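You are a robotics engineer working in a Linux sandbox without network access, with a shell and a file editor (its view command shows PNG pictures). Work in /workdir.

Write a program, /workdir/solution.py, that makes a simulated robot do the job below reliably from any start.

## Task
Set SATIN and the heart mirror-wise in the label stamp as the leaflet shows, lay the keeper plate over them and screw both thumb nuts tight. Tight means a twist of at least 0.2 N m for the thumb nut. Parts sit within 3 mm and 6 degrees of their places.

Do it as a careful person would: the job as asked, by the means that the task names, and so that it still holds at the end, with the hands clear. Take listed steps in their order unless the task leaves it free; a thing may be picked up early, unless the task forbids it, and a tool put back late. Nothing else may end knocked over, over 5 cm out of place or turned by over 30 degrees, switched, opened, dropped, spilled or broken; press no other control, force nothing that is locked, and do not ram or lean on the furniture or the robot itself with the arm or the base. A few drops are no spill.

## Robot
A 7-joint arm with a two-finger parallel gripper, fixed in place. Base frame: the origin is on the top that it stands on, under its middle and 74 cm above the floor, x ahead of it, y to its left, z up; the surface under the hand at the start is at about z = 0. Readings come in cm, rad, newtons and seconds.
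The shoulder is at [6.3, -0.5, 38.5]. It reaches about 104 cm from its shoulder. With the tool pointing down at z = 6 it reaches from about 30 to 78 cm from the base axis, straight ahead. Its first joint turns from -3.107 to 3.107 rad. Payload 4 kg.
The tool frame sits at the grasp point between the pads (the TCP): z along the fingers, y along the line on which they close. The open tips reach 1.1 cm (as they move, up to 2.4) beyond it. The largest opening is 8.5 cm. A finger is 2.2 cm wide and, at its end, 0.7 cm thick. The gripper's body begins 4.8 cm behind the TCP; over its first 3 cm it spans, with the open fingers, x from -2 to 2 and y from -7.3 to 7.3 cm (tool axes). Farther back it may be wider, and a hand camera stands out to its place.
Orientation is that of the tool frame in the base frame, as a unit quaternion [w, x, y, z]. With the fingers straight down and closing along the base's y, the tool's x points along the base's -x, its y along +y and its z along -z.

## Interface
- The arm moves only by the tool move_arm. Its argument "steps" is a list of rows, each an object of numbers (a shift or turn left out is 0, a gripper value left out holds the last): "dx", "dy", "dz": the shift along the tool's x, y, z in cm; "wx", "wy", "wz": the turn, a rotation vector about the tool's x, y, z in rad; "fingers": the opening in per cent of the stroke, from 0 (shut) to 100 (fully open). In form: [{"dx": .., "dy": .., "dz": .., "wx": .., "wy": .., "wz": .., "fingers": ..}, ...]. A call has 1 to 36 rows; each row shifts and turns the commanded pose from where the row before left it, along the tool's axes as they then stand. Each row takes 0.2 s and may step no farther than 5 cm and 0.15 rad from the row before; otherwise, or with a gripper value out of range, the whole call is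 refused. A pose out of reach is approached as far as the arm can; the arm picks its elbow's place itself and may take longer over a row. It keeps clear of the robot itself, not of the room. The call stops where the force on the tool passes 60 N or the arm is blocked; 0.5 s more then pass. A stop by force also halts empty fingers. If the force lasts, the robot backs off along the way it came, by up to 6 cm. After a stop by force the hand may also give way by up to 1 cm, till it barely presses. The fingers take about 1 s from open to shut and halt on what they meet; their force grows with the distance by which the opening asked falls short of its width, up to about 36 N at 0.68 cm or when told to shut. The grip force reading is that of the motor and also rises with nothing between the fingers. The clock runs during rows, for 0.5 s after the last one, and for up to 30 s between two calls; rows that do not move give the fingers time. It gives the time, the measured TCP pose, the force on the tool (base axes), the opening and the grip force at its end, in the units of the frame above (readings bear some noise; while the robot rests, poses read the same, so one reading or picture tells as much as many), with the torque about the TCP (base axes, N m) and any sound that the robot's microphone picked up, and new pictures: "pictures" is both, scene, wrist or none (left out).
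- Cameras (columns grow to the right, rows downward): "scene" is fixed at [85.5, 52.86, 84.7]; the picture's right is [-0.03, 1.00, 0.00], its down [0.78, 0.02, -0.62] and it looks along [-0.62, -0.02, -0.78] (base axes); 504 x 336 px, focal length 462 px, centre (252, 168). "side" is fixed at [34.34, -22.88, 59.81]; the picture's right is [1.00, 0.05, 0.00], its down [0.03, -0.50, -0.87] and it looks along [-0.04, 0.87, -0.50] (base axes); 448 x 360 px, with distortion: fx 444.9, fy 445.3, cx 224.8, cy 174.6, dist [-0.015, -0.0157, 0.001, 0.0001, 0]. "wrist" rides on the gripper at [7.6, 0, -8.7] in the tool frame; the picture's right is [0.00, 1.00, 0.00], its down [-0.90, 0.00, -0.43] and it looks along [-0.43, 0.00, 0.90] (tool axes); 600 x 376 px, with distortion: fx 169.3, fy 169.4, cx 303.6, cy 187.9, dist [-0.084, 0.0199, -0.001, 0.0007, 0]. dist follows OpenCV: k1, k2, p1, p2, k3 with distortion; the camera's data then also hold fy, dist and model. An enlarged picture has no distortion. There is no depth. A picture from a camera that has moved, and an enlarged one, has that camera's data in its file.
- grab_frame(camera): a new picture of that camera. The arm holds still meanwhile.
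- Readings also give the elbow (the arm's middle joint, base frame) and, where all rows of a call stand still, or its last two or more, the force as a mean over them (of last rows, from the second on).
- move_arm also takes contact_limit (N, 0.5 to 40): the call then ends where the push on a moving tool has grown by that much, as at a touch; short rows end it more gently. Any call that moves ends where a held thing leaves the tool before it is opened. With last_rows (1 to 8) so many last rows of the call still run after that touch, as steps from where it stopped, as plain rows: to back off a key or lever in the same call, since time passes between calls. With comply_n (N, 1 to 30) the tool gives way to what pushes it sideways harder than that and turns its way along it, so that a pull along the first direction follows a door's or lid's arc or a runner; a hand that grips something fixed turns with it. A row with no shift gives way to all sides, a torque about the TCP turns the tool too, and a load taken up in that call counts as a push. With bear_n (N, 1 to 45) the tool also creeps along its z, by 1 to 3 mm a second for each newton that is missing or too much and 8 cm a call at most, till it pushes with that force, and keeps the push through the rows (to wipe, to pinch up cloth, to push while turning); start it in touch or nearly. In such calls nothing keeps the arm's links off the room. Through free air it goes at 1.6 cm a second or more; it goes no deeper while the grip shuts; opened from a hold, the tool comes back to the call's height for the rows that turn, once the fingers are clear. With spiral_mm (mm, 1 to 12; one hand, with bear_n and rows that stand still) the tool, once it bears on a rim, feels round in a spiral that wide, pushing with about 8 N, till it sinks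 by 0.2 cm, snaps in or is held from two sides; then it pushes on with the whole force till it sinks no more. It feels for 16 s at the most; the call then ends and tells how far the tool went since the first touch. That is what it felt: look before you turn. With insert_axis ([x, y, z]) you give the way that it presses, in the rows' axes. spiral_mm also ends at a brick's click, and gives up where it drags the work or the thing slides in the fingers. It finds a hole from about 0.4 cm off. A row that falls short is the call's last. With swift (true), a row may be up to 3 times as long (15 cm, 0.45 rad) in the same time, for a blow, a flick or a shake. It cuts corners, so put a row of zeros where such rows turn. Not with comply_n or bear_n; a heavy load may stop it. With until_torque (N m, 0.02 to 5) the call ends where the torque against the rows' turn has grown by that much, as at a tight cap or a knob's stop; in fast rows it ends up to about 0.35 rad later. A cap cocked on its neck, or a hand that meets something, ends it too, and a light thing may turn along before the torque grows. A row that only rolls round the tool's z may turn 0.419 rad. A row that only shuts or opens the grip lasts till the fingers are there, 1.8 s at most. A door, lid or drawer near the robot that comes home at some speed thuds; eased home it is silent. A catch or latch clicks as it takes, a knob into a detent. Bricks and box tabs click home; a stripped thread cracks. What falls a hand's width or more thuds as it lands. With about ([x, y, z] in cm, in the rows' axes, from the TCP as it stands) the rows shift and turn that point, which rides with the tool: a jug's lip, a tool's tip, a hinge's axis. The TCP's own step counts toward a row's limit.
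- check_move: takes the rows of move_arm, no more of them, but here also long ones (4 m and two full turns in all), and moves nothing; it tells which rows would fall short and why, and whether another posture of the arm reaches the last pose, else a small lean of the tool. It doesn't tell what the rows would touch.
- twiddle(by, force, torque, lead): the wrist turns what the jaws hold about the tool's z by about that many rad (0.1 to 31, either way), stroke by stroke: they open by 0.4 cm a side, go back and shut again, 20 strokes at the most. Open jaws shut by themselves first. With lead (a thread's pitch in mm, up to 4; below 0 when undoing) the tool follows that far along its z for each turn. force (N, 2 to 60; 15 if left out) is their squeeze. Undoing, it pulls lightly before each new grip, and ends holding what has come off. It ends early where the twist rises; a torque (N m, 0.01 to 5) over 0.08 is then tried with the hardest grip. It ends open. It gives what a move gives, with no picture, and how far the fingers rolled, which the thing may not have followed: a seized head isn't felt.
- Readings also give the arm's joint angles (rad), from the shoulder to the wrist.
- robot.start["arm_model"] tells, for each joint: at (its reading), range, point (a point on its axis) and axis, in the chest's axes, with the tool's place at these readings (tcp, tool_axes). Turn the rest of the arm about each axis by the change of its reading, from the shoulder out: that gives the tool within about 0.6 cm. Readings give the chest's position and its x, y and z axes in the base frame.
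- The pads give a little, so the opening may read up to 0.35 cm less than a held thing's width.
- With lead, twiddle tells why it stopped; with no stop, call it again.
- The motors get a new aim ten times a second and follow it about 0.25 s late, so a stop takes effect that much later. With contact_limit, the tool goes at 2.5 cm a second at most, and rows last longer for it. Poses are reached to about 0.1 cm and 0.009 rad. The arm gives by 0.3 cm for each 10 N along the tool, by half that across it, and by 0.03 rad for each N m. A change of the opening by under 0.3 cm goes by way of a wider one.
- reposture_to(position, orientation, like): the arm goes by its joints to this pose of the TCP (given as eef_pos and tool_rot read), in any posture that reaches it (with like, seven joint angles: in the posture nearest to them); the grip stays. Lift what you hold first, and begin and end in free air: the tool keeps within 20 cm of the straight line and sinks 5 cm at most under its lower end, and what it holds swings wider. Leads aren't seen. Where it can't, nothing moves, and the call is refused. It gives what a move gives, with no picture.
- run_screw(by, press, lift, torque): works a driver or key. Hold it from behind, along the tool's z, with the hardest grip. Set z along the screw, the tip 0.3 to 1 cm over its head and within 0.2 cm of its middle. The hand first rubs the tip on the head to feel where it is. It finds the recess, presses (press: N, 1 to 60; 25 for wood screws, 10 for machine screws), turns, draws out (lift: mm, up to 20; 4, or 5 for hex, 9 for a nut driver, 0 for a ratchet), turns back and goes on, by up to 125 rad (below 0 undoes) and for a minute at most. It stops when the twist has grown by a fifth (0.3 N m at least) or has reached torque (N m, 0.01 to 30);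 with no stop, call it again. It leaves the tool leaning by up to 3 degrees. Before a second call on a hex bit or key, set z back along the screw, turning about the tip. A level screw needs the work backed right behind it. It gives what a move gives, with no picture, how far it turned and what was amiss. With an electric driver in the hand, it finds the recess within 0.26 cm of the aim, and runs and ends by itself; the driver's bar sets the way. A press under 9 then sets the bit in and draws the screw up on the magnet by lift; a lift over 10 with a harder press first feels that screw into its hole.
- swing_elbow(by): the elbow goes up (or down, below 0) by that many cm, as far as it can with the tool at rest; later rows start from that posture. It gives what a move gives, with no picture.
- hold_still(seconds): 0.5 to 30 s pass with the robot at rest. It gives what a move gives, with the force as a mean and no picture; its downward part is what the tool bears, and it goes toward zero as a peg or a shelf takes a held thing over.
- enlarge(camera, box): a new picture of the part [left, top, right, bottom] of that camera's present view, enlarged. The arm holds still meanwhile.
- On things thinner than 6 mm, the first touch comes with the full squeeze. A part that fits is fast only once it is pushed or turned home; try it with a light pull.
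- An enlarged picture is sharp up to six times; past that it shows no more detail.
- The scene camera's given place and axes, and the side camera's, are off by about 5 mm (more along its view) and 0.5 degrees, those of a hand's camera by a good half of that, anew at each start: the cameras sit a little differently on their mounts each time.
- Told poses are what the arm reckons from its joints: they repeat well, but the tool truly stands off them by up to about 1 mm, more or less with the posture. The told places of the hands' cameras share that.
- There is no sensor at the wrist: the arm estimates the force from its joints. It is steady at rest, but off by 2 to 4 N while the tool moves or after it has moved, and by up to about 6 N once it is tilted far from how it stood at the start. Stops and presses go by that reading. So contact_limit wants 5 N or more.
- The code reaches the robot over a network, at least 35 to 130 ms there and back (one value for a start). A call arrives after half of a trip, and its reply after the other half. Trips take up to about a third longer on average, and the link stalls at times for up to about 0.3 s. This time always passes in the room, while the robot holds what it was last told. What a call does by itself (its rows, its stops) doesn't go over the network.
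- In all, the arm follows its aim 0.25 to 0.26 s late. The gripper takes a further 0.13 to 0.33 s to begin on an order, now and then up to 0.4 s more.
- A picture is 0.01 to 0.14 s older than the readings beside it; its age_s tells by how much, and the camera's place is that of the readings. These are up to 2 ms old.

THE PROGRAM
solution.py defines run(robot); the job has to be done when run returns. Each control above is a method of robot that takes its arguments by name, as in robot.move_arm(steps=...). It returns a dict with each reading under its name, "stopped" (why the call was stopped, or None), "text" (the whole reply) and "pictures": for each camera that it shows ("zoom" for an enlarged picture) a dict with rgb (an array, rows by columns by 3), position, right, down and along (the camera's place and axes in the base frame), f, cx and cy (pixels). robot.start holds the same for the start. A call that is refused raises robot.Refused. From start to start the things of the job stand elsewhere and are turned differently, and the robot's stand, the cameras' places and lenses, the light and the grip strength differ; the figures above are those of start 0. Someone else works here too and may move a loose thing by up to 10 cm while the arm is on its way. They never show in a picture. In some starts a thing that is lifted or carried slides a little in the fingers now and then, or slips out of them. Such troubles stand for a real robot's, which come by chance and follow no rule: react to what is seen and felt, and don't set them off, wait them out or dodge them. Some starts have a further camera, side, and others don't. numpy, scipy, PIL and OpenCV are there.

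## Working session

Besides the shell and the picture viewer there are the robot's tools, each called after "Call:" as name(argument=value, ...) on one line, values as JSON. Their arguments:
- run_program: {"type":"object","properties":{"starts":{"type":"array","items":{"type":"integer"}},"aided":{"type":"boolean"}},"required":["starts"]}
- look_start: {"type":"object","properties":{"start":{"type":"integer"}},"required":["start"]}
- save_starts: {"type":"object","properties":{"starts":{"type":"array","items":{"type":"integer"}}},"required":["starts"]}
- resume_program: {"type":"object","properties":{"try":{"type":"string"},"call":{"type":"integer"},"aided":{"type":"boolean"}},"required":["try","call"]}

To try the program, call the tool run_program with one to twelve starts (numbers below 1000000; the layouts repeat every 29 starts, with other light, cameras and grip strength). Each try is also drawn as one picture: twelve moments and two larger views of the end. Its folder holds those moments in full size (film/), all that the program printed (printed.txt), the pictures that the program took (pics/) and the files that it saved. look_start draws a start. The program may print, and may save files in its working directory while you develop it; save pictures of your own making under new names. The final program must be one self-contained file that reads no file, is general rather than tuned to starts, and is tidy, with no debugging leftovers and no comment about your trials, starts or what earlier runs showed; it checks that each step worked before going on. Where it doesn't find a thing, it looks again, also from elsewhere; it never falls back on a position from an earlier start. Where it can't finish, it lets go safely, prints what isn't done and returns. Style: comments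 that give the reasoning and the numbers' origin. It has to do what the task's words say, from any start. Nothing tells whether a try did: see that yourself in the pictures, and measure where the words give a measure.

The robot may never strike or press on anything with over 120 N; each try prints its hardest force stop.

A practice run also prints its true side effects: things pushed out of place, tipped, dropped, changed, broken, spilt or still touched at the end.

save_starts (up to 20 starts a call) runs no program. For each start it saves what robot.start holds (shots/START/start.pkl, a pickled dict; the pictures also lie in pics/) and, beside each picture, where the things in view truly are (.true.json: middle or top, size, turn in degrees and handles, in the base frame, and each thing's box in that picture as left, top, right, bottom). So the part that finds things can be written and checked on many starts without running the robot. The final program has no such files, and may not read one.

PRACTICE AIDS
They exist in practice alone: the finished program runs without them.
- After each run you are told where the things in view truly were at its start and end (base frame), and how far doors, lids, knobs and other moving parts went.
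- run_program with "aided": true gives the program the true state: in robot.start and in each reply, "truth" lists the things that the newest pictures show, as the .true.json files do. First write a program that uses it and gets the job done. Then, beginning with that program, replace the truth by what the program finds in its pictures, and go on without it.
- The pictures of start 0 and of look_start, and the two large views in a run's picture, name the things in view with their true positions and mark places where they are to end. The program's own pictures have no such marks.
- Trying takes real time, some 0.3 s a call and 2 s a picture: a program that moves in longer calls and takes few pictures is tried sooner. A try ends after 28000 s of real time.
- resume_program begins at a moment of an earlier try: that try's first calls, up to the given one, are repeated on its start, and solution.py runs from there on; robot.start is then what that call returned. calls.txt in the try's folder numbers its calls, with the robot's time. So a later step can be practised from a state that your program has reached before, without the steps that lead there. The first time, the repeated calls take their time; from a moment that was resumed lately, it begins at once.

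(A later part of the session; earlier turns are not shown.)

```bash
cd /workdir; ls; wc -l src/*.py; cat dev/build.sh; ls runs
```

```text
__pycache__
dev
pics
runs
shots
solution.py
src
start0
     8 src/0_head.py
   134 src/a_geometry.py
    42 src/b_hand.py
   259 src/c_fit.py
   200 src/d_parts.py
   414 src/e_seeing.py
   165 src/f_arm.py
   199 src/g_bench.py
   254 src/h_search.py
   202 src/i_grips.py
   101 src/j_handling.py
   374 src/k_job.py
  2352 total
#!/bin/bash
# build.sh [extra files]: dev build with the harness; "final" builds the clean program
cd /workdir
if [ "$1" = final ]; then cat src/*.py > solution.py; else cat src/*.py "$@" dev/harness.py > solution.py; fi
python3 -m py_compile solution.py && wc -l solution.py
002_start1
004_start0
005_start0
006_start10
006_start25
006_start5
006_start6
007_start25
007_start6
008_start3
009_start0
009_start1
009_start10
009_start12
009_start13
009_start18
009_start20
009_start23
009_start25
009_start26
009_start4
009_start5
010_start16
010_start2
011_start15
011_start2
011_start7
012_start15
012_start2
012_start7
013_start15
013_start2
014_start0
014_start1
014_start15
014_start17
014_start19
014_start22
014_start27
014_start3
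014_start6
```

```bash
cd /workdir; cat src/0_head.py src/a_geometry.py src/b_hand.py src/c_fit.py
```

```text
import copy
import functools
import itertools

import cv2
import numpy as np
from scipy.spatial.transform import Rotation

# ---------------------------------------------------------------- geometry
# A pose is a 4 x 4 matrix in the base frame; lengths are in cm, angles in rad.

X, Y, Z = np.eye(3)


def vec(*numbers):
    return np.array(numbers, float)


def unit(v):
    return v / max(np.linalg.norm(v), 1e-9)


def rot(rotation_vector):
    return cv2.Rodrigues(np.asarray(rotation_vector, float))[0]


def rotvec(R):
    return Rotation.from_matrix(R).as_rotvec()


def pose(R=None, p=(0, 0, 0)):
    T = np.eye(4)
    if R is not None:
        T[:3, :3] = R
    T[:3, 3] = p
    return T


def shift(x=0.0, y=0.0, z=0.0):
    return pose(p=(x, y, z))


def turn(rotation_vector):
    return pose(rot(rotation_vector))


def flat(x, y, z, yaw):
    """The pose of something that stands level."""
    return pose(rot(Z * yaw), (x, y, z))


def inv(T):
    return pose(T[:3, :3].T, -T[:3, :3].T @ T[:3, 3])


def apply(T, points):
    return np.asarray(points, float) @ T[:3, :3].T + T[:3, 3]


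def nudge(T, twist):
    """T shifted by twist[:3] and turned by twist[3:], both in its own axes."""
    return T @ pose(rot(twist[3:]), twist[:3])


def twist_between(A, B):
    """The twist for which nudge(A, twist) is B."""
    D = inv(A) @ B
    return np.r_[D[:3, 3], rotvec(D[:3, :3])]


def gap(A, B):
    return float(np.linalg.norm(A[:3, 3] - B[:3, 3]))


def angle(a, b):
    return float(np.arccos(np.clip(unit(a) @ unit(b), -1, 1)))


def swing(a, b):
    """The smallest rotation that takes direction a to direction b."""
    axis = np.cross(a, b)
    if np.linalg.norm(axis) < 1e-9:
        axis = np.cross(a, X if abs(unit(a)[0]) < 0.9 else Y)
    return rot(unit(axis) * angle(a, b))


def wrap(a):
    return (a + np.pi) % (2 * np.pi) - np.pi


def yaw_of(T):
    return float(np.arctan2(T[1, 0], T[0, 0]))


def box(centre, half):
    """A solid box: its pose and its half sizes."""
    return pose(p=centre), vec(*half)


def moved_boxes(T, boxes):
    return [(T @ B, half) for B, half in boxes]


def grown(boxes, margin):
    return [(B, half + margin) for B, half in boxes]


def corners(solid):
    B, half = solid
    return apply(B, np.array(list(itertools.product((-1, 1), repeat=3))) * half)


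def hidden_by(boxes, points, eye):
    """Which points have one of the boxes between them and the eye."""
    hidden = np.zeros(len(points), bool)
    for B, half in boxes:
        start = (points - B[:3, 3]) @ B[:3, :3]
        way = (eye - B[:3, 3]) @ B[:3, :3] - start
        way[np.abs(way) < 1e-9] = 1e-9
        a, b = (-half - start) / way, (half - start) / way
        enter, leave = np.minimum(a, b).max(1), np.maximum(a, b).min(1)
        hidden |= (leave > np.maximum(enter, 0)) & (enter < 1)
    return hidden


def distance_to(boxes, points):
    """Each point's distance from the nearest box, below 0 inside one."""
    if not boxes:
        return np.full(len(points), np.inf)
    frames, halves = (np.array(column) for column in zip(*boxes))
    q = np.abs((points - frames[:, None, :3, 3]) @ frames[:, :3, :3]) - halves[:, None]
    return (np.linalg.norm(np.maximum(q, 0), axis=2) + np.minimum(q.max(2), 0)).min(0)


class Mishap(Exception):
    """A step went wrong in a way that a new look and a new try may mend."""


class Stuck(Exception):
    """The job can't be taken any further."""


# ---------------------------------------------------------------- the hand
# All in the tool frame. The sizes are the data sheet's, or were taken from pictures of the hand.

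FULL_OPENING = 8.5
CAMERA_AXES = Rotation.from_matrix(np.c_[(0, 1, 0), (-0.9027, 0, -0.4303), (-0.4303, 0, 0.9027)]).as_matrix()
CAMERA_PLACE = vec(7.6, 0, -8.7)


def tip_reach(width):
    """How far the fingertips stand beyond the TCP: they swing on 5.7 cm links as they close."""
    return min(2.4, np.sqrt(5.7 ** 2 - (width / 2 - 0.51) ** 2) - 3.2)


@functools.lru_cache(maxsize=64)
def hand_spheres(width):
    """Balls that fill the hand and wrist at an opening, as rows of x, y, z and radius.
    Those of the pads are true to size; the larger ones include up to 0.5 cm to spare."""
    h, t = width / 2, tip_reach(width)
    balls = [(0, 0, -10.5, 4.6), (0, 0, -15, 4.9), (0, 0, -20, 5.1), (0, 0, -25.5, 5.3), (0, 0, -31, 6),
             (8.1, 0, -9.9, 2.3), (-4.8, 0, -9.5, 2.8)]
    for side in (-1, 1):
        for x, back in itertools.product((-1, -0.33, 0.33, 1), (0.1, 0.7, 1.4, 2.1)):
            balls += [(x, side * (h + 0.1), t - back, 0.1), (x, side * (h + 0.6), t - back, 0.1)]
        for x in (-0.45, 0.45):
            balls += [(x, side * (h + 1), t - 1.3, 0.35), (x, side * (h + 1), t - 2.1, 0.35),
                      (x, side * (h + 1), t - 3.3, 0.9), (x, side * (h + 2.2), t - 5.2, 1.3),
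                      (x, side * (0.45 * h + 4), t - 7.6, 1.7), (x, side * 2.2, -6.9, 2)]
        balls.append((6, side * 2.7, -15, 2.8))
    return np.array(balls)


def hand_screens(width):
    """Boxes round what the wrist camera sees of the hand."""
    h, t = width / 2, tip_reach(width)
    boxes = [box((0, 0, -8.3), (2.1, 7.3, 4))]
    for side in (-1, 1):
        boxes += [box((0, side * (h + 0.45), t - 1.9), (1.22, 0.55, 2.05)),
                  box((0, side * (h + 1), t - 2), (0.9, 0.5, 1.2)),
                  box((0, side * (h + 1.7), t - 4.9), (1.7, 1.8, 2.2))]
    return boxes


# ---------------------------------------------------------------- edge fitting
# Steel and brass go from white to nearly black with the angle of view, so parts
# are placed by their edges, whichever side of an edge is the brighter one.

class Shape:
    """A part's edges as points with tangents, and the solids that may hide them."""

    def __init__(self, spacing):
        self.spacing = spacing
        self.points, self.tangents, self.facing = np.zeros((0, 3)), np.zeros((0, 3)), np.zeros(0)
        self.boxes, self.posts = [], []

    def _add(self, points, tangents, facing=0):
        self.points = np.vstack([self.points, points])
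        self.tangents = np.vstack([self.tangents, tangents])
        self.facing = np.r_[self.facing, np.zeros(len(points)) + facing]

    def line(self, a, b, spacing=None):
        a, b = vec(*a), vec(*b)
        n = max(2, round(np.linalg.norm(b - a) / (spacing or self.spacing)))
        share = (np.arange(n)[:, None] + 1) / (n + 1)
        self._add(a + share * (b - a), np.tile(unit(b - a), (n, 1)))

    def rectangle(self, hx, hy, z, spacing=None):
        ring = [(hx, hy, z), (-hx, hy, z), (-hx, -hy, z), (hx, -hy, z)]
        for i in range(4):
            self.line(ring[i - 1], ring[i], spacing)

    def circle(self, x, radius, z, n, facing=0):
        """facing is 1 for the rim of a hole in a top face and -1 for one in an underside."""
        a = (np.arange(n) + 0.5) * 2 * np.pi / n
        c, s, zero = np.cos(a), np.sin(a), np.zeros(n)
        self._add(np.c_[x + radius * c, radius * s, z + zero], np.c_[-s, c, zero], facing)

    def cuboid(self, hx, hy, z0, z1, spacing=None, solid=True):
        self.rectangle(hx, hy, z0, spacing)
        self.rectangle(hx, hy, z1, spacing)
        for sx, sy in itertools.product((-1, 1), repeat=2):
            self.line((sx * hx, sy * hy, z0), (sx * hx, sy * hy, z1), spacing)
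        if solid:
            self.boxes.append(box((0, 0, (z0 + z1) / 2), (hx, hy, (z1 - z0) / 2)))

    def joined(self, other, T):
        """This shape together with the edges of another one that sits at pose T in it."""
        both = copy.copy(self)
        both._add(apply(T, other.points), other.tangents @ T[:3, :3].T, other.facing)
        return both

    def edges(self, eye):
        """The points, their tangents and which of them show, for an eye in the part's frame."""
        points, tangents = [self.points], [self.tangents]
        solids = [(B, half - 0.004) for B, half in self.boxes]
        for x, radius, z0, z1 in self.posts:
            toward = eye[:2] - (x, 0)
            facing = np.arctan2(toward[1], toward[0])
            # A round post's outline is where the line of sight grazes it.
            graze = np.arccos(min(1.0, radius / max(np.linalg.norm(toward), 1e-6)))
            for a in (facing - graze, facing + graze):
                z = np.linspace(z0, z1, 10)[1:-1]
                points.append(np.c_[x + radius * np.cos(a) + 0 * z, radius * np.sin(a) + 0 * z, z])
                tangents.append(np.tile(Z, (len(z), 1)))
            for k in range(3):  # three crossed slabs stand in for its round body
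                solids.append((flat(x, 0, (z0 + z1) / 2, facing + (k + 0.5) * np.pi / 3),
                               vec(0.85 * radius, 0.49 * radius, (z1 - z0) / 2 - 0.004)))
        points, tangents = np.vstack(points), np.vstack(tangents)
        shown = ~hidden_by(solids, points, eye)
        # A hole shows only where its face is seen from 0.3 rad above it or more.
        shown[:len(self.facing)] &= self.facing * unit(eye - self.points.mean(0))[2] >= 0.3 * np.abs(self.facing)
        return points, tangents, shown


class View:
    """A picture with its camera's pose and the boxes that stand in its way."""

    def __init__(self, picture, camera, screens=()):
        self.rgb = np.ascontiguousarray(picture["rgb"])
        self.f, self.cx, self.cy = picture["f"], picture["cx"] - 0.5, picture["cy"] - 0.5
        self.dist = picture.get("dist")
        self.camera, self.screens = camera, list(screens)
        self.height, self.width = self.rgb.shape[:2]
        # The square root lifts the edges of dark faces to those of bright ones.
        self.tone = cv2.GaussianBlur(16 * np.sqrt(self.rgb.astype(np.float32)), (0, 0), 0.8)

    @property
    def eye(self):
        return self.camera[:3, 3]

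    def project(self, points):
        """Pixels of points, and whether they lie in the picture."""
        local = apply(inv(self.camera), points)
        xy = local[..., :2] / np.maximum(local[..., 2:], 1e-3)
        ahead = local[..., 2] > 1
        if self.dist is not None:
            xy, ahead = distort(xy, self.dist), ahead & ((xy ** 2).sum(-1) < 5)
        u = xy * self.f + (self.cx, self.cy)
        inside = (u > 2).all(-1) & (u[..., 0] < self.width - 3) & (u[..., 1] < self.height - 3)
        return u, inside & ahead

    def rays(self, pixels):
        xy = (np.asarray(pixels, float).reshape(-1, 2) - (self.cx, self.cy)) / self.f
        if self.dist is not None:
            xy = cv2.undistortPoints(xy[:, None], np.eye(3), np.asarray(self.dist, float))[:, 0]
        d = np.c_[xy, np.ones(len(xy))] @ self.camera[:3, :3].T
        return d / np.linalg.norm(d, axis=1)[:, None]

    def on_plane(self, pixels, z):
        d = self.rays(pixels)
        return self.eye + d * ((z - self.eye[2]) / np.minimum(d[:, 2], -1e-3))[:, None]

    def sees(self, points):
        return self.project(points)[1] & ~hidden_by(self.screens, points, self.eye)

    def covered(self, boxes):
        """A mask of the pixels that the boxes take up."""
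        mask = np.zeros((self.height, self.width), np.uint8)
        for solid in boxes:
            if (apply(inv(self.camera), corners(solid))[:, 2] > 1).all():
                pixels = np.clip(self.project(corners(solid))[0], -9999, 9999)
                cv2.fillConvexPoly(mask, cv2.convexHull(np.round(pixels).astype(np.int32)), 1)
        return mask > 0

    def scale(self, point):
        """Pixels per cm at that point."""
        return self.f / max(apply(inv(self.camera), point)[2], 1.0)

    def plan(self, T, xs, ys):
        """The picture laid on the x-y plane of pose T, and where that plane is in sight."""
        gx, gy = np.meshgrid(xs, ys)
        points = apply(T, np.stack([gx, gy, 0 * gx], -1))
        seen = self.sees(points.reshape(-1, 3)).reshape(gx.shape)
        return sample(self.rgb, self.project(points)[0]).astype(np.float32), seen


def distort(xy, dist):
    k1, k2, p1, p2, k3 = dist
    x, y = xy[..., 0], xy[..., 1]
    r2 = np.minimum(x * x + y * y, 25)
    radial = 1 + r2 * (k1 + r2 * (k2 + r2 * k3))
    return np.stack([x * radial + 2 * p1 * x * y + p2 * (r2 + 2 * x * x),
                     y * radial + 2 * p2 * x * y + p1 * (r2 + 2 * y * y)], -1)


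def sample(image, pixels):
    """The image's values at a two-dimensional array of pixel positions."""
    return cv2.remap(image, np.clip(pixels, -9, 9999).astype(np.float32), None,
                     cv2.INTER_LINEAR, borderMode=cv2.BORDER_REPLICATE)


def outline(shape, T, view, screens=()):
    """The shape's edges that show in a view: their indices, points, pixels and normals."""
    points, tangents, shown = shape.edges(apply(inv(T), view.eye))
    points, tangents = apply(T, points), tangents @ T[:3, :3].T
    u, inside = view.project(points)
    along = view.project(points + 0.01 * tangents)[0] - u
    length = np.linalg.norm(along, axis=1)
    # An edge seen nearly end on has no clear direction in the picture.
    shown &= inside & (length > 0.0025 * view.scale(T[:3, 3]))
    index = np.flatnonzero(shown)
    index = index[~hidden_by(view.screens + list(screens), points[index], view.eye)]
    normals = np.c_[-along[index, 1], along[index, 0]] / length[index, None]
    return index, points[index], u[index], normals


def edge_profiles(view, u, normals, reach):
    """The strength of edges across each normal, from -reach to reach pixels."""
    steps = np.arange(-reach - 1, reach + 2)[None, :, None]
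    line = u[:, None] + steps * normals[:, None]
    side = np.c_[-normals[:, 1], normals[:, 0]][:, None]
    tone = sum(sample(view.tone, line + k * side) for k in (-1.5, 0, 1.5)) / 3
    return np.linalg.norm(tone[:, 2:] - tone[:, :-2], axis=2) / 2


def nearest_edges(view, u, normals, reach):
    """For each point the offset in pixels of the likeliest edge, and a weight from 0 to 1."""
    g = edge_profiles(view, u, normals, reach + 1)
    before, here, after = g[:, :-2], g[:, 1:-1], g[:, 2:]
    offsets = np.arange(-reach, reach + 1)
    # Grain alone gives peaks of up to about 2.5; a plain edge gives 10 and more.
    strength = np.where((here >= before) & (here > after) & (here > 2.5), here, 0)
    best = np.argmax(np.sqrt(strength) * np.exp(-(offsets / reach) ** 2), axis=1)
    a, b, c = (part[np.arange(len(u)), best] for part in (before, here, after))
    fraction = np.clip(0.5 * (a - c) / np.minimum(a - 2 * b + c, -1e-6), -0.5, 0.5)
    return offsets[best] + fraction, np.minimum(strength[np.arange(len(u)), best] / 12, 1)


def edge_terms(shape, T, view, reach_cm, screens=()):
    """One view's part in a least-squares step: the offsets to close, their weights, and how
    they change with a twist of the part."""
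    _, points, u, normals = outline(shape, T, view, screens)
    if len(u) < 6:
        return np.zeros(0), np.zeros(0), np.zeros((0, 6))
    reach = int(np.clip(round(reach_cm * view.scale(T[:3, 3])), 2, 30))
    offset, weight = nearest_edges(view, u, normals, reach)
    weight = weight / (1 + (offset / max(0.35 * reach, 0.7)) ** 2) ** 2
    c = apply(inv(view.camera), points)
    m = view.f / c[:, 2:] * np.c_[normals, -(normals * c[:, :2]).sum(1) / c[:, 2]]
    m = m @ view.camera[:3, :3].T @ T[:3, :3]
    # Neighbouring points err together, so each counts as good to 1.5 pixels only.
    return offset, weight / 1.5 ** 2, np.c_[m, np.cross(apply(inv(T), points), m)]


def fit(shape, T, views, spread, reaches=(0.2, 0.1, 0.06, 0.04, 0.03), screens=(), prior=None, slack=1e-4):
    """The pose near T at which the shape's edges lie on the pictures'. spread tells how far it
    may be from prior (else from T), as a twist; reaches how far each round looks, and slack how
    far the views may disagree with each other, both in cm."""
    prior = T if prior is None else prior
    slides = np.zeros((len(views), 3))
    stiffness = np.diag(1 / np.square(np.r_[spread, [slack] * slides.size]))
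    for reach in reaches:
        A, b = stiffness.copy(), stiffness @ np.r_[twist_between(T, prior), -slides.ravel()]
        for i, view in enumerate(views):
            offset, weight, J = edge_terms(shape, T @ shift(*slides[i]), view, reach, screens)
            J = np.hstack([J] + [J[:, :3] * (k == i) for k in range(len(views))])
            A += J.T @ (J * weight[:, None])
            b += J.T @ (offset * weight)
        step = np.linalg.solve(A, b)
        T, slides = nudge(T, step[:6]), slides + step[6:].reshape(-1, 3)
    return T


def support(shape, T, views, screens=()):
    """The share of the shape's visible edges that the pictures bear out, from 0 to 1."""
    marks = []
    for view in views:
        _, _, u, normals = outline(shape, T, view, screens)
        if len(u) >= 6:
            offset, weight = nearest_edges(view, u, normals, 3)
            marks.append(np.minimum(2 * weight, 1) * np.exp(-(offset / 1.6) ** 2))
    marks = np.concatenate(marks) if marks else []
    return float(np.sum(marks) / max(len(marks), 25))


def snap(shape, T, view, reach_cm, turns=(np.zeros(3),), screens=()):
    """A first, rough fit: T turned by the best of turns and slid across the line of sight."""
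    scale = view.scale(T[:3, 3])
    stride = max(1.0, reach_cm * scale / 14)
    grid = np.arange(-reach_cm * scale, reach_cm * scale + 0.1, stride)
    slides = np.stack(np.meshgrid(grid, grid), -1).reshape(-1, 2)
    tone = cv2.GaussianBlur(view.tone, (0, 0), 0.6 * stride)
    gx, gy = (cv2.Sobel(tone, cv2.CV_32F, *order) * stride / 8 for order in ((1, 0), (0, 1)))
    tensor = np.dstack([(gx * gx).sum(2), (gx * gy).sum(2), (gy * gy).sum(2)])
    best, best_mark = T, -1.0
    for rotation in turns:
        turned = T @ turn(rotation)
        _, _, u, n = outline(shape, turned, view, screens)
        if len(u) < 6:
            continue
        t = sample(tensor, slides[:, None] + u[None])
        across = t[..., 0] * n[:, 0] ** 2 + 2 * t[..., 1] * n[:, 0] * n[:, 1] + t[..., 2] * n[:, 1] ** 2
        total = t[..., 0] + t[..., 2]
        # Count an edge by how well it lines up, and a strong one little more than a weak one.
        marks = ((across / (total + 1e-3)) ** 3 * np.sqrt(total / (total + 150))).mean(1)
        if marks.max() > best_mark:
            best_mark = marks.max()
            slide = view.camera[:3, :2] @ slides[marks.argmax()] / scale
            best = pose(p=slide) @ turned
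    return best
```

```bash
cd /workdir; cat src/d_parts.py
```

```text
# ---------------------------------------------------------------- the kit
# The sizes were measured on enlarged pictures of the kit, taken from several sides.

BOARD_TOP = 1.2                      # the board's top over the table
BOARD_HALF = (36.0, 29.0)            # x runs along the leaflet, y toward it
LEAFLET_FOOT = 8.7                   # board y of the leaflet's lower edge
LEAFLET_RISE = (19.3, 26.5)          # how far back and up it runs from there
LEAFLET_HALF = 21.0

# Holder: origin in the middle of the slot's floor, x along it, the print on the -y side.
BASE_HALF, BASE_THICK, FEET = (9.02, 3.5), 1.2, 0.4
SLOT_HALF, RAIL_HALF, RAIL_TOP = (4.92, 1.26), (5.4, 1.75), 0.81
STUD_X, STUD_RADIUS, STUD_TOP = 6.735, 0.4, 3.8

# Block: origin in the middle of its foot, y toward the top of the glyph.
BLOCK_WIDTH, BLOCK_DEPTH, HEAD_HALF = 1.6, 2.4, (0.748, 0.803)
SHOULDER, FACE, GLYPH_TOP = 2.0, 2.79, 3.04

# Keeper plate: origin in the middle of its top.
KEEPER_HALF, KEEPER_THICK, WINDOW_HALF = (8.64, 2.3), 0.5, (4.95, 0.875)
REST_HEIGHT = 1.2                    # the two wooden rests that it lies on at first

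# Thumb nut: origin in the middle of its underside, which is a narrower collar.
NUT_RADIUS, NUT_HEIGHT, BORE_RADIUS = 1.3, 1.6, 0.42
COLLAR_RADIUS, COLLAR_HEIGHT = 0.8, 0.5

# The leaflet's order, from the holder's right end to its left.
WORD = ("S", "A", "T", "I", "N", "heart")
SAME_UPSIDE_DOWN = ("S", "I", "N")


def frame_boxes(outer, inner, z0, z1):
    """The four bars of a rectangular frame."""
    z, h = (z0 + z1) / 2, (z1 - z0) / 2
    bars = []
    for side in (-1, 1):
        bars.append(box((0, side * (outer[1] + inner[1]) / 2, z), (outer[0], (outer[1] - inner[1]) / 2, h)))
        bars.append(box((side * (outer[0] + inner[0]) / 2, 0, z), ((outer[0] - inner[0]) / 2, outer[1], h)))
    return bars


def holder_shape():
    shape = Shape(0.35)
    shape.cuboid(*BASE_HALF, -BASE_THICK, 0, spacing=0.5)
    shape.cuboid(*RAIL_HALF, 0, RAIL_TOP, solid=False)
    shape.cuboid(*SLOT_HALF, 0, RAIL_TOP, solid=False)
    shape.boxes += frame_boxes(RAIL_HALF, SLOT_HALF, 0, RAIL_TOP)
    for x in (-STUD_X, STUD_X):
        shape.posts.append((x, STUD_RADIUS, 0, STUD_TOP - 0.06))
        shape.circle(x, 0.345, STUD_TOP, 16)
    return shape


def block_shape():
    shape = Shape(0.15)
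    shape.cuboid(BLOCK_WIDTH / 2, BLOCK_DEPTH / 2, 0, SHOULDER)
    shape.cuboid(*HEAD_HALF, SHOULDER, FACE)
    return shape


def keeper_shape():
    shape = Shape(0.35)
    shape.cuboid(*KEEPER_HALF, -KEEPER_THICK, 0, solid=False)
    shape.cuboid(*WINDOW_HALF, -KEEPER_THICK, 0, solid=False)
    shape.boxes += frame_boxes(KEEPER_HALF, WINDOW_HALF, -KEEPER_THICK, 0)
    for x in (-STUD_X, STUD_X):
        shape.circle(x, 0.453, 0, 16)
    return shape


def nut_shape():
    # The dark bore is its one sharp edge; the knurled rim is ragged and often faint.
    shape = Shape(0.2)
    shape.circle(0, BORE_RADIUS, NUT_HEIGHT, 48, facing=1)
    shape.circle(0, NUT_RADIUS - 0.1, NUT_HEIGHT, 32)
    shape.circle(0, NUT_RADIUS - 0.05, COLLAR_HEIGHT, 24)
    shape.circle(0, COLLAR_RADIUS - 0.03, 0, 24)
    shape.circle(0, BORE_RADIUS, 0, 48, facing=-1)
    shape.posts.append((0, NUT_RADIUS - 0.02, COLLAR_HEIGHT, NUT_HEIGHT - 0.1))
    shape.posts.append((0, COLLAR_RADIUS, 0, COLLAR_HEIGHT))
    return shape


def ring(radius):
    shape = Shape(1)
    shape.circle(0, radius, 0, 90)
    return shape


class Kind:
    """What all parts of one sort share: edges to fit, solids to keep clear of, a middle."""

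    def __init__(self, name, shape, solids, rest):
        self.name, self.shape, self.solids = name, shape, solids
        self.rest = rest  # the origin's height over what the part stands on
        self.hull = np.vstack([corners(solid) for solid in solids])
        self.middle = (self.hull.min(0) + self.hull.max(0)) / 2
        self.size = np.linalg.norm(self.hull - self.middle, axis=1).max()
        self.frame = min(self.size + 1, 8)  # the radius of a close picture of it


HOLDER = Kind("type holder", holder_shape(), [
    box((0, 0, -(BASE_THICK + FEET) / 2), (*BASE_HALF, (BASE_THICK + FEET) / 2)),
    box((0, 0, RAIL_TOP / 2), (*RAIL_HALF, RAIL_TOP / 2)),
    box((-STUD_X, 0, STUD_TOP / 2), (STUD_RADIUS, STUD_RADIUS, STUD_TOP / 2)),
    box((STUD_X, 0, STUD_TOP / 2), (STUD_RADIUS, STUD_RADIUS, STUD_TOP / 2))], BASE_THICK + FEET)
BLOCK = Kind("block", block_shape(), [
    box((0, 0, SHOULDER / 2), (BLOCK_WIDTH / 2, BLOCK_DEPTH / 2, SHOULDER / 2)),
    box((0, 0, (SHOULDER + GLYPH_TOP) / 2), (*HEAD_HALF, (GLYPH_TOP - SHOULDER) / 2))], 0.0)
KEEPER = Kind("keeper plate", keeper_shape(), [
    box((0, 0, -KEEPER_THICK / 2), (*KEEPER_HALF, KEEPER_THICK / 2))], KEEPER_THICK)
NUT = Kind("thumb nut", nut_shape(), [
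    (flat(0, 0, NUT_HEIGHT / 2, k * np.pi / 4), vec(NUT_RADIUS, 0.54, NUT_HEIGHT / 2))
    for k in range(4)], 0.0)


class Part:
    """One thing on the bench, as last seen."""

    def __init__(self, kind, T, glyph=None):
        self.kind, self.pose = kind, T
        self.shape, self.boxes = kind.shape, kind.solids  # the holder's grow as it fills
        self.glyph = glyph  # a block's letter, once it is read
        self.sure = True    # False from when it may have moved until it is seen again
        self.seat = None    # its pose in the holder, once it is built in
        self.turned = 0.0   # how far a nut has been screwed onto its stud
        self.tight = 0      # how many times running it has then been found tight

    def __str__(self):
        return f"{self.glyph} block" if self.glyph else self.kind.name

    @property
    def middle(self):
        return apply(self.pose, self.kind.middle)

    @property
    def upright(self):
        return self.pose[2, 2] > np.cos(0.2)

    @property
    def solids(self):
        return moved_boxes(self.pose, self.boxes)


GLYPH_STEP = 0.025
GLYPH_XS = np.arange(-0.6, 0.601, GLYPH_STEP)
GLYPH_YS = np.arange(-0.675, 0.676, GLYPH_STEP)


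def glyph_masks():
    """The glyphs as they stand on the blocks, that is mirrored, in strokes 0.235 cm wide."""
    hook = [(-.33, .37), (-.2, .47), (0, .515), (.2, .47), (.33, .37), (.365, .25), (.3, .12), (.17, .03)]
    strokes = {
        "S": [hook + [(-x, -y) for x, y in reversed(hook)]],
        "A": [[(-.425, -.51), (0, .51), (.425, -.51)], [(-.29, -.2), (.29, -.2)]],
        "T": [[(-.425, .52), (.425, .52)], [(0, .52), (0, -.51)]],
        "I": [[(0, .51), (0, -.51)]],
        "N": [[(-.39, .51), (-.39, -.51), (.39, .51), (.39, -.51)]],
    }
    t = np.linspace(0, 2 * np.pi, 60)
    heart = np.c_[0.55 * np.sin(t) ** 3,
                  0.095 + 0.04 * (13 * np.cos(t) - 5 * np.cos(2 * t) - 2 * np.cos(3 * t) - np.cos(4 * t))]
    fine = 8  # drawn larger and shrunk, for soft rims

    def pixels(points):
        cells = (np.array(points) - (GLYPH_XS[0], GLYPH_YS[0])) / GLYPH_STEP + 0.5
        return np.round(cells * fine).astype(np.int32)

    masks = {}
    for name in WORD:
        canvas = np.zeros((len(GLYPH_YS) * fine, len(GLYPH_XS) * fine), np.uint8)
        if name == "heart":
            cv2.fillPoly(canvas, [pixels(heart)], 255)
        else:
            cv2.polylines(canvas, [pixels(s) for s in strokes[name]], False, 255,
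                          round(0.235 / GLYPH_STEP * fine))
        masks[name] = cv2.resize(canvas, (len(GLYPH_XS), len(GLYPH_YS)),
                                 interpolation=cv2.INTER_AREA).astype(np.float32) / 255
    return masks


GLYPHS = glyph_masks()
HALF_TURN = turn(Z * np.pi)
NUT_FLIP = shift(z=NUT_HEIGHT) @ turn(Y * np.pi)


def leaflet_boxes(board):
    """The leaflet as a thick slab behind its printed face."""
    back, up = LEAFLET_RISE
    slope = np.arctan2(up, back)
    face = pose(rot(X * slope), (0, LEAFLET_FOOT + back / 2, up / 2))
    return [(board @ face @ shift(z=-3), vec(LEAFLET_HALF, np.hypot(back, up) / 2, 3))]


def on_board(board, point, margin=0.0):
    """Whether a point lies over the board, by at least that margin."""
    local = apply(inv(board), point)
    return np.all(np.abs(local[..., :2]) < vec(*BOARD_HALF) - margin, axis=-1)
```

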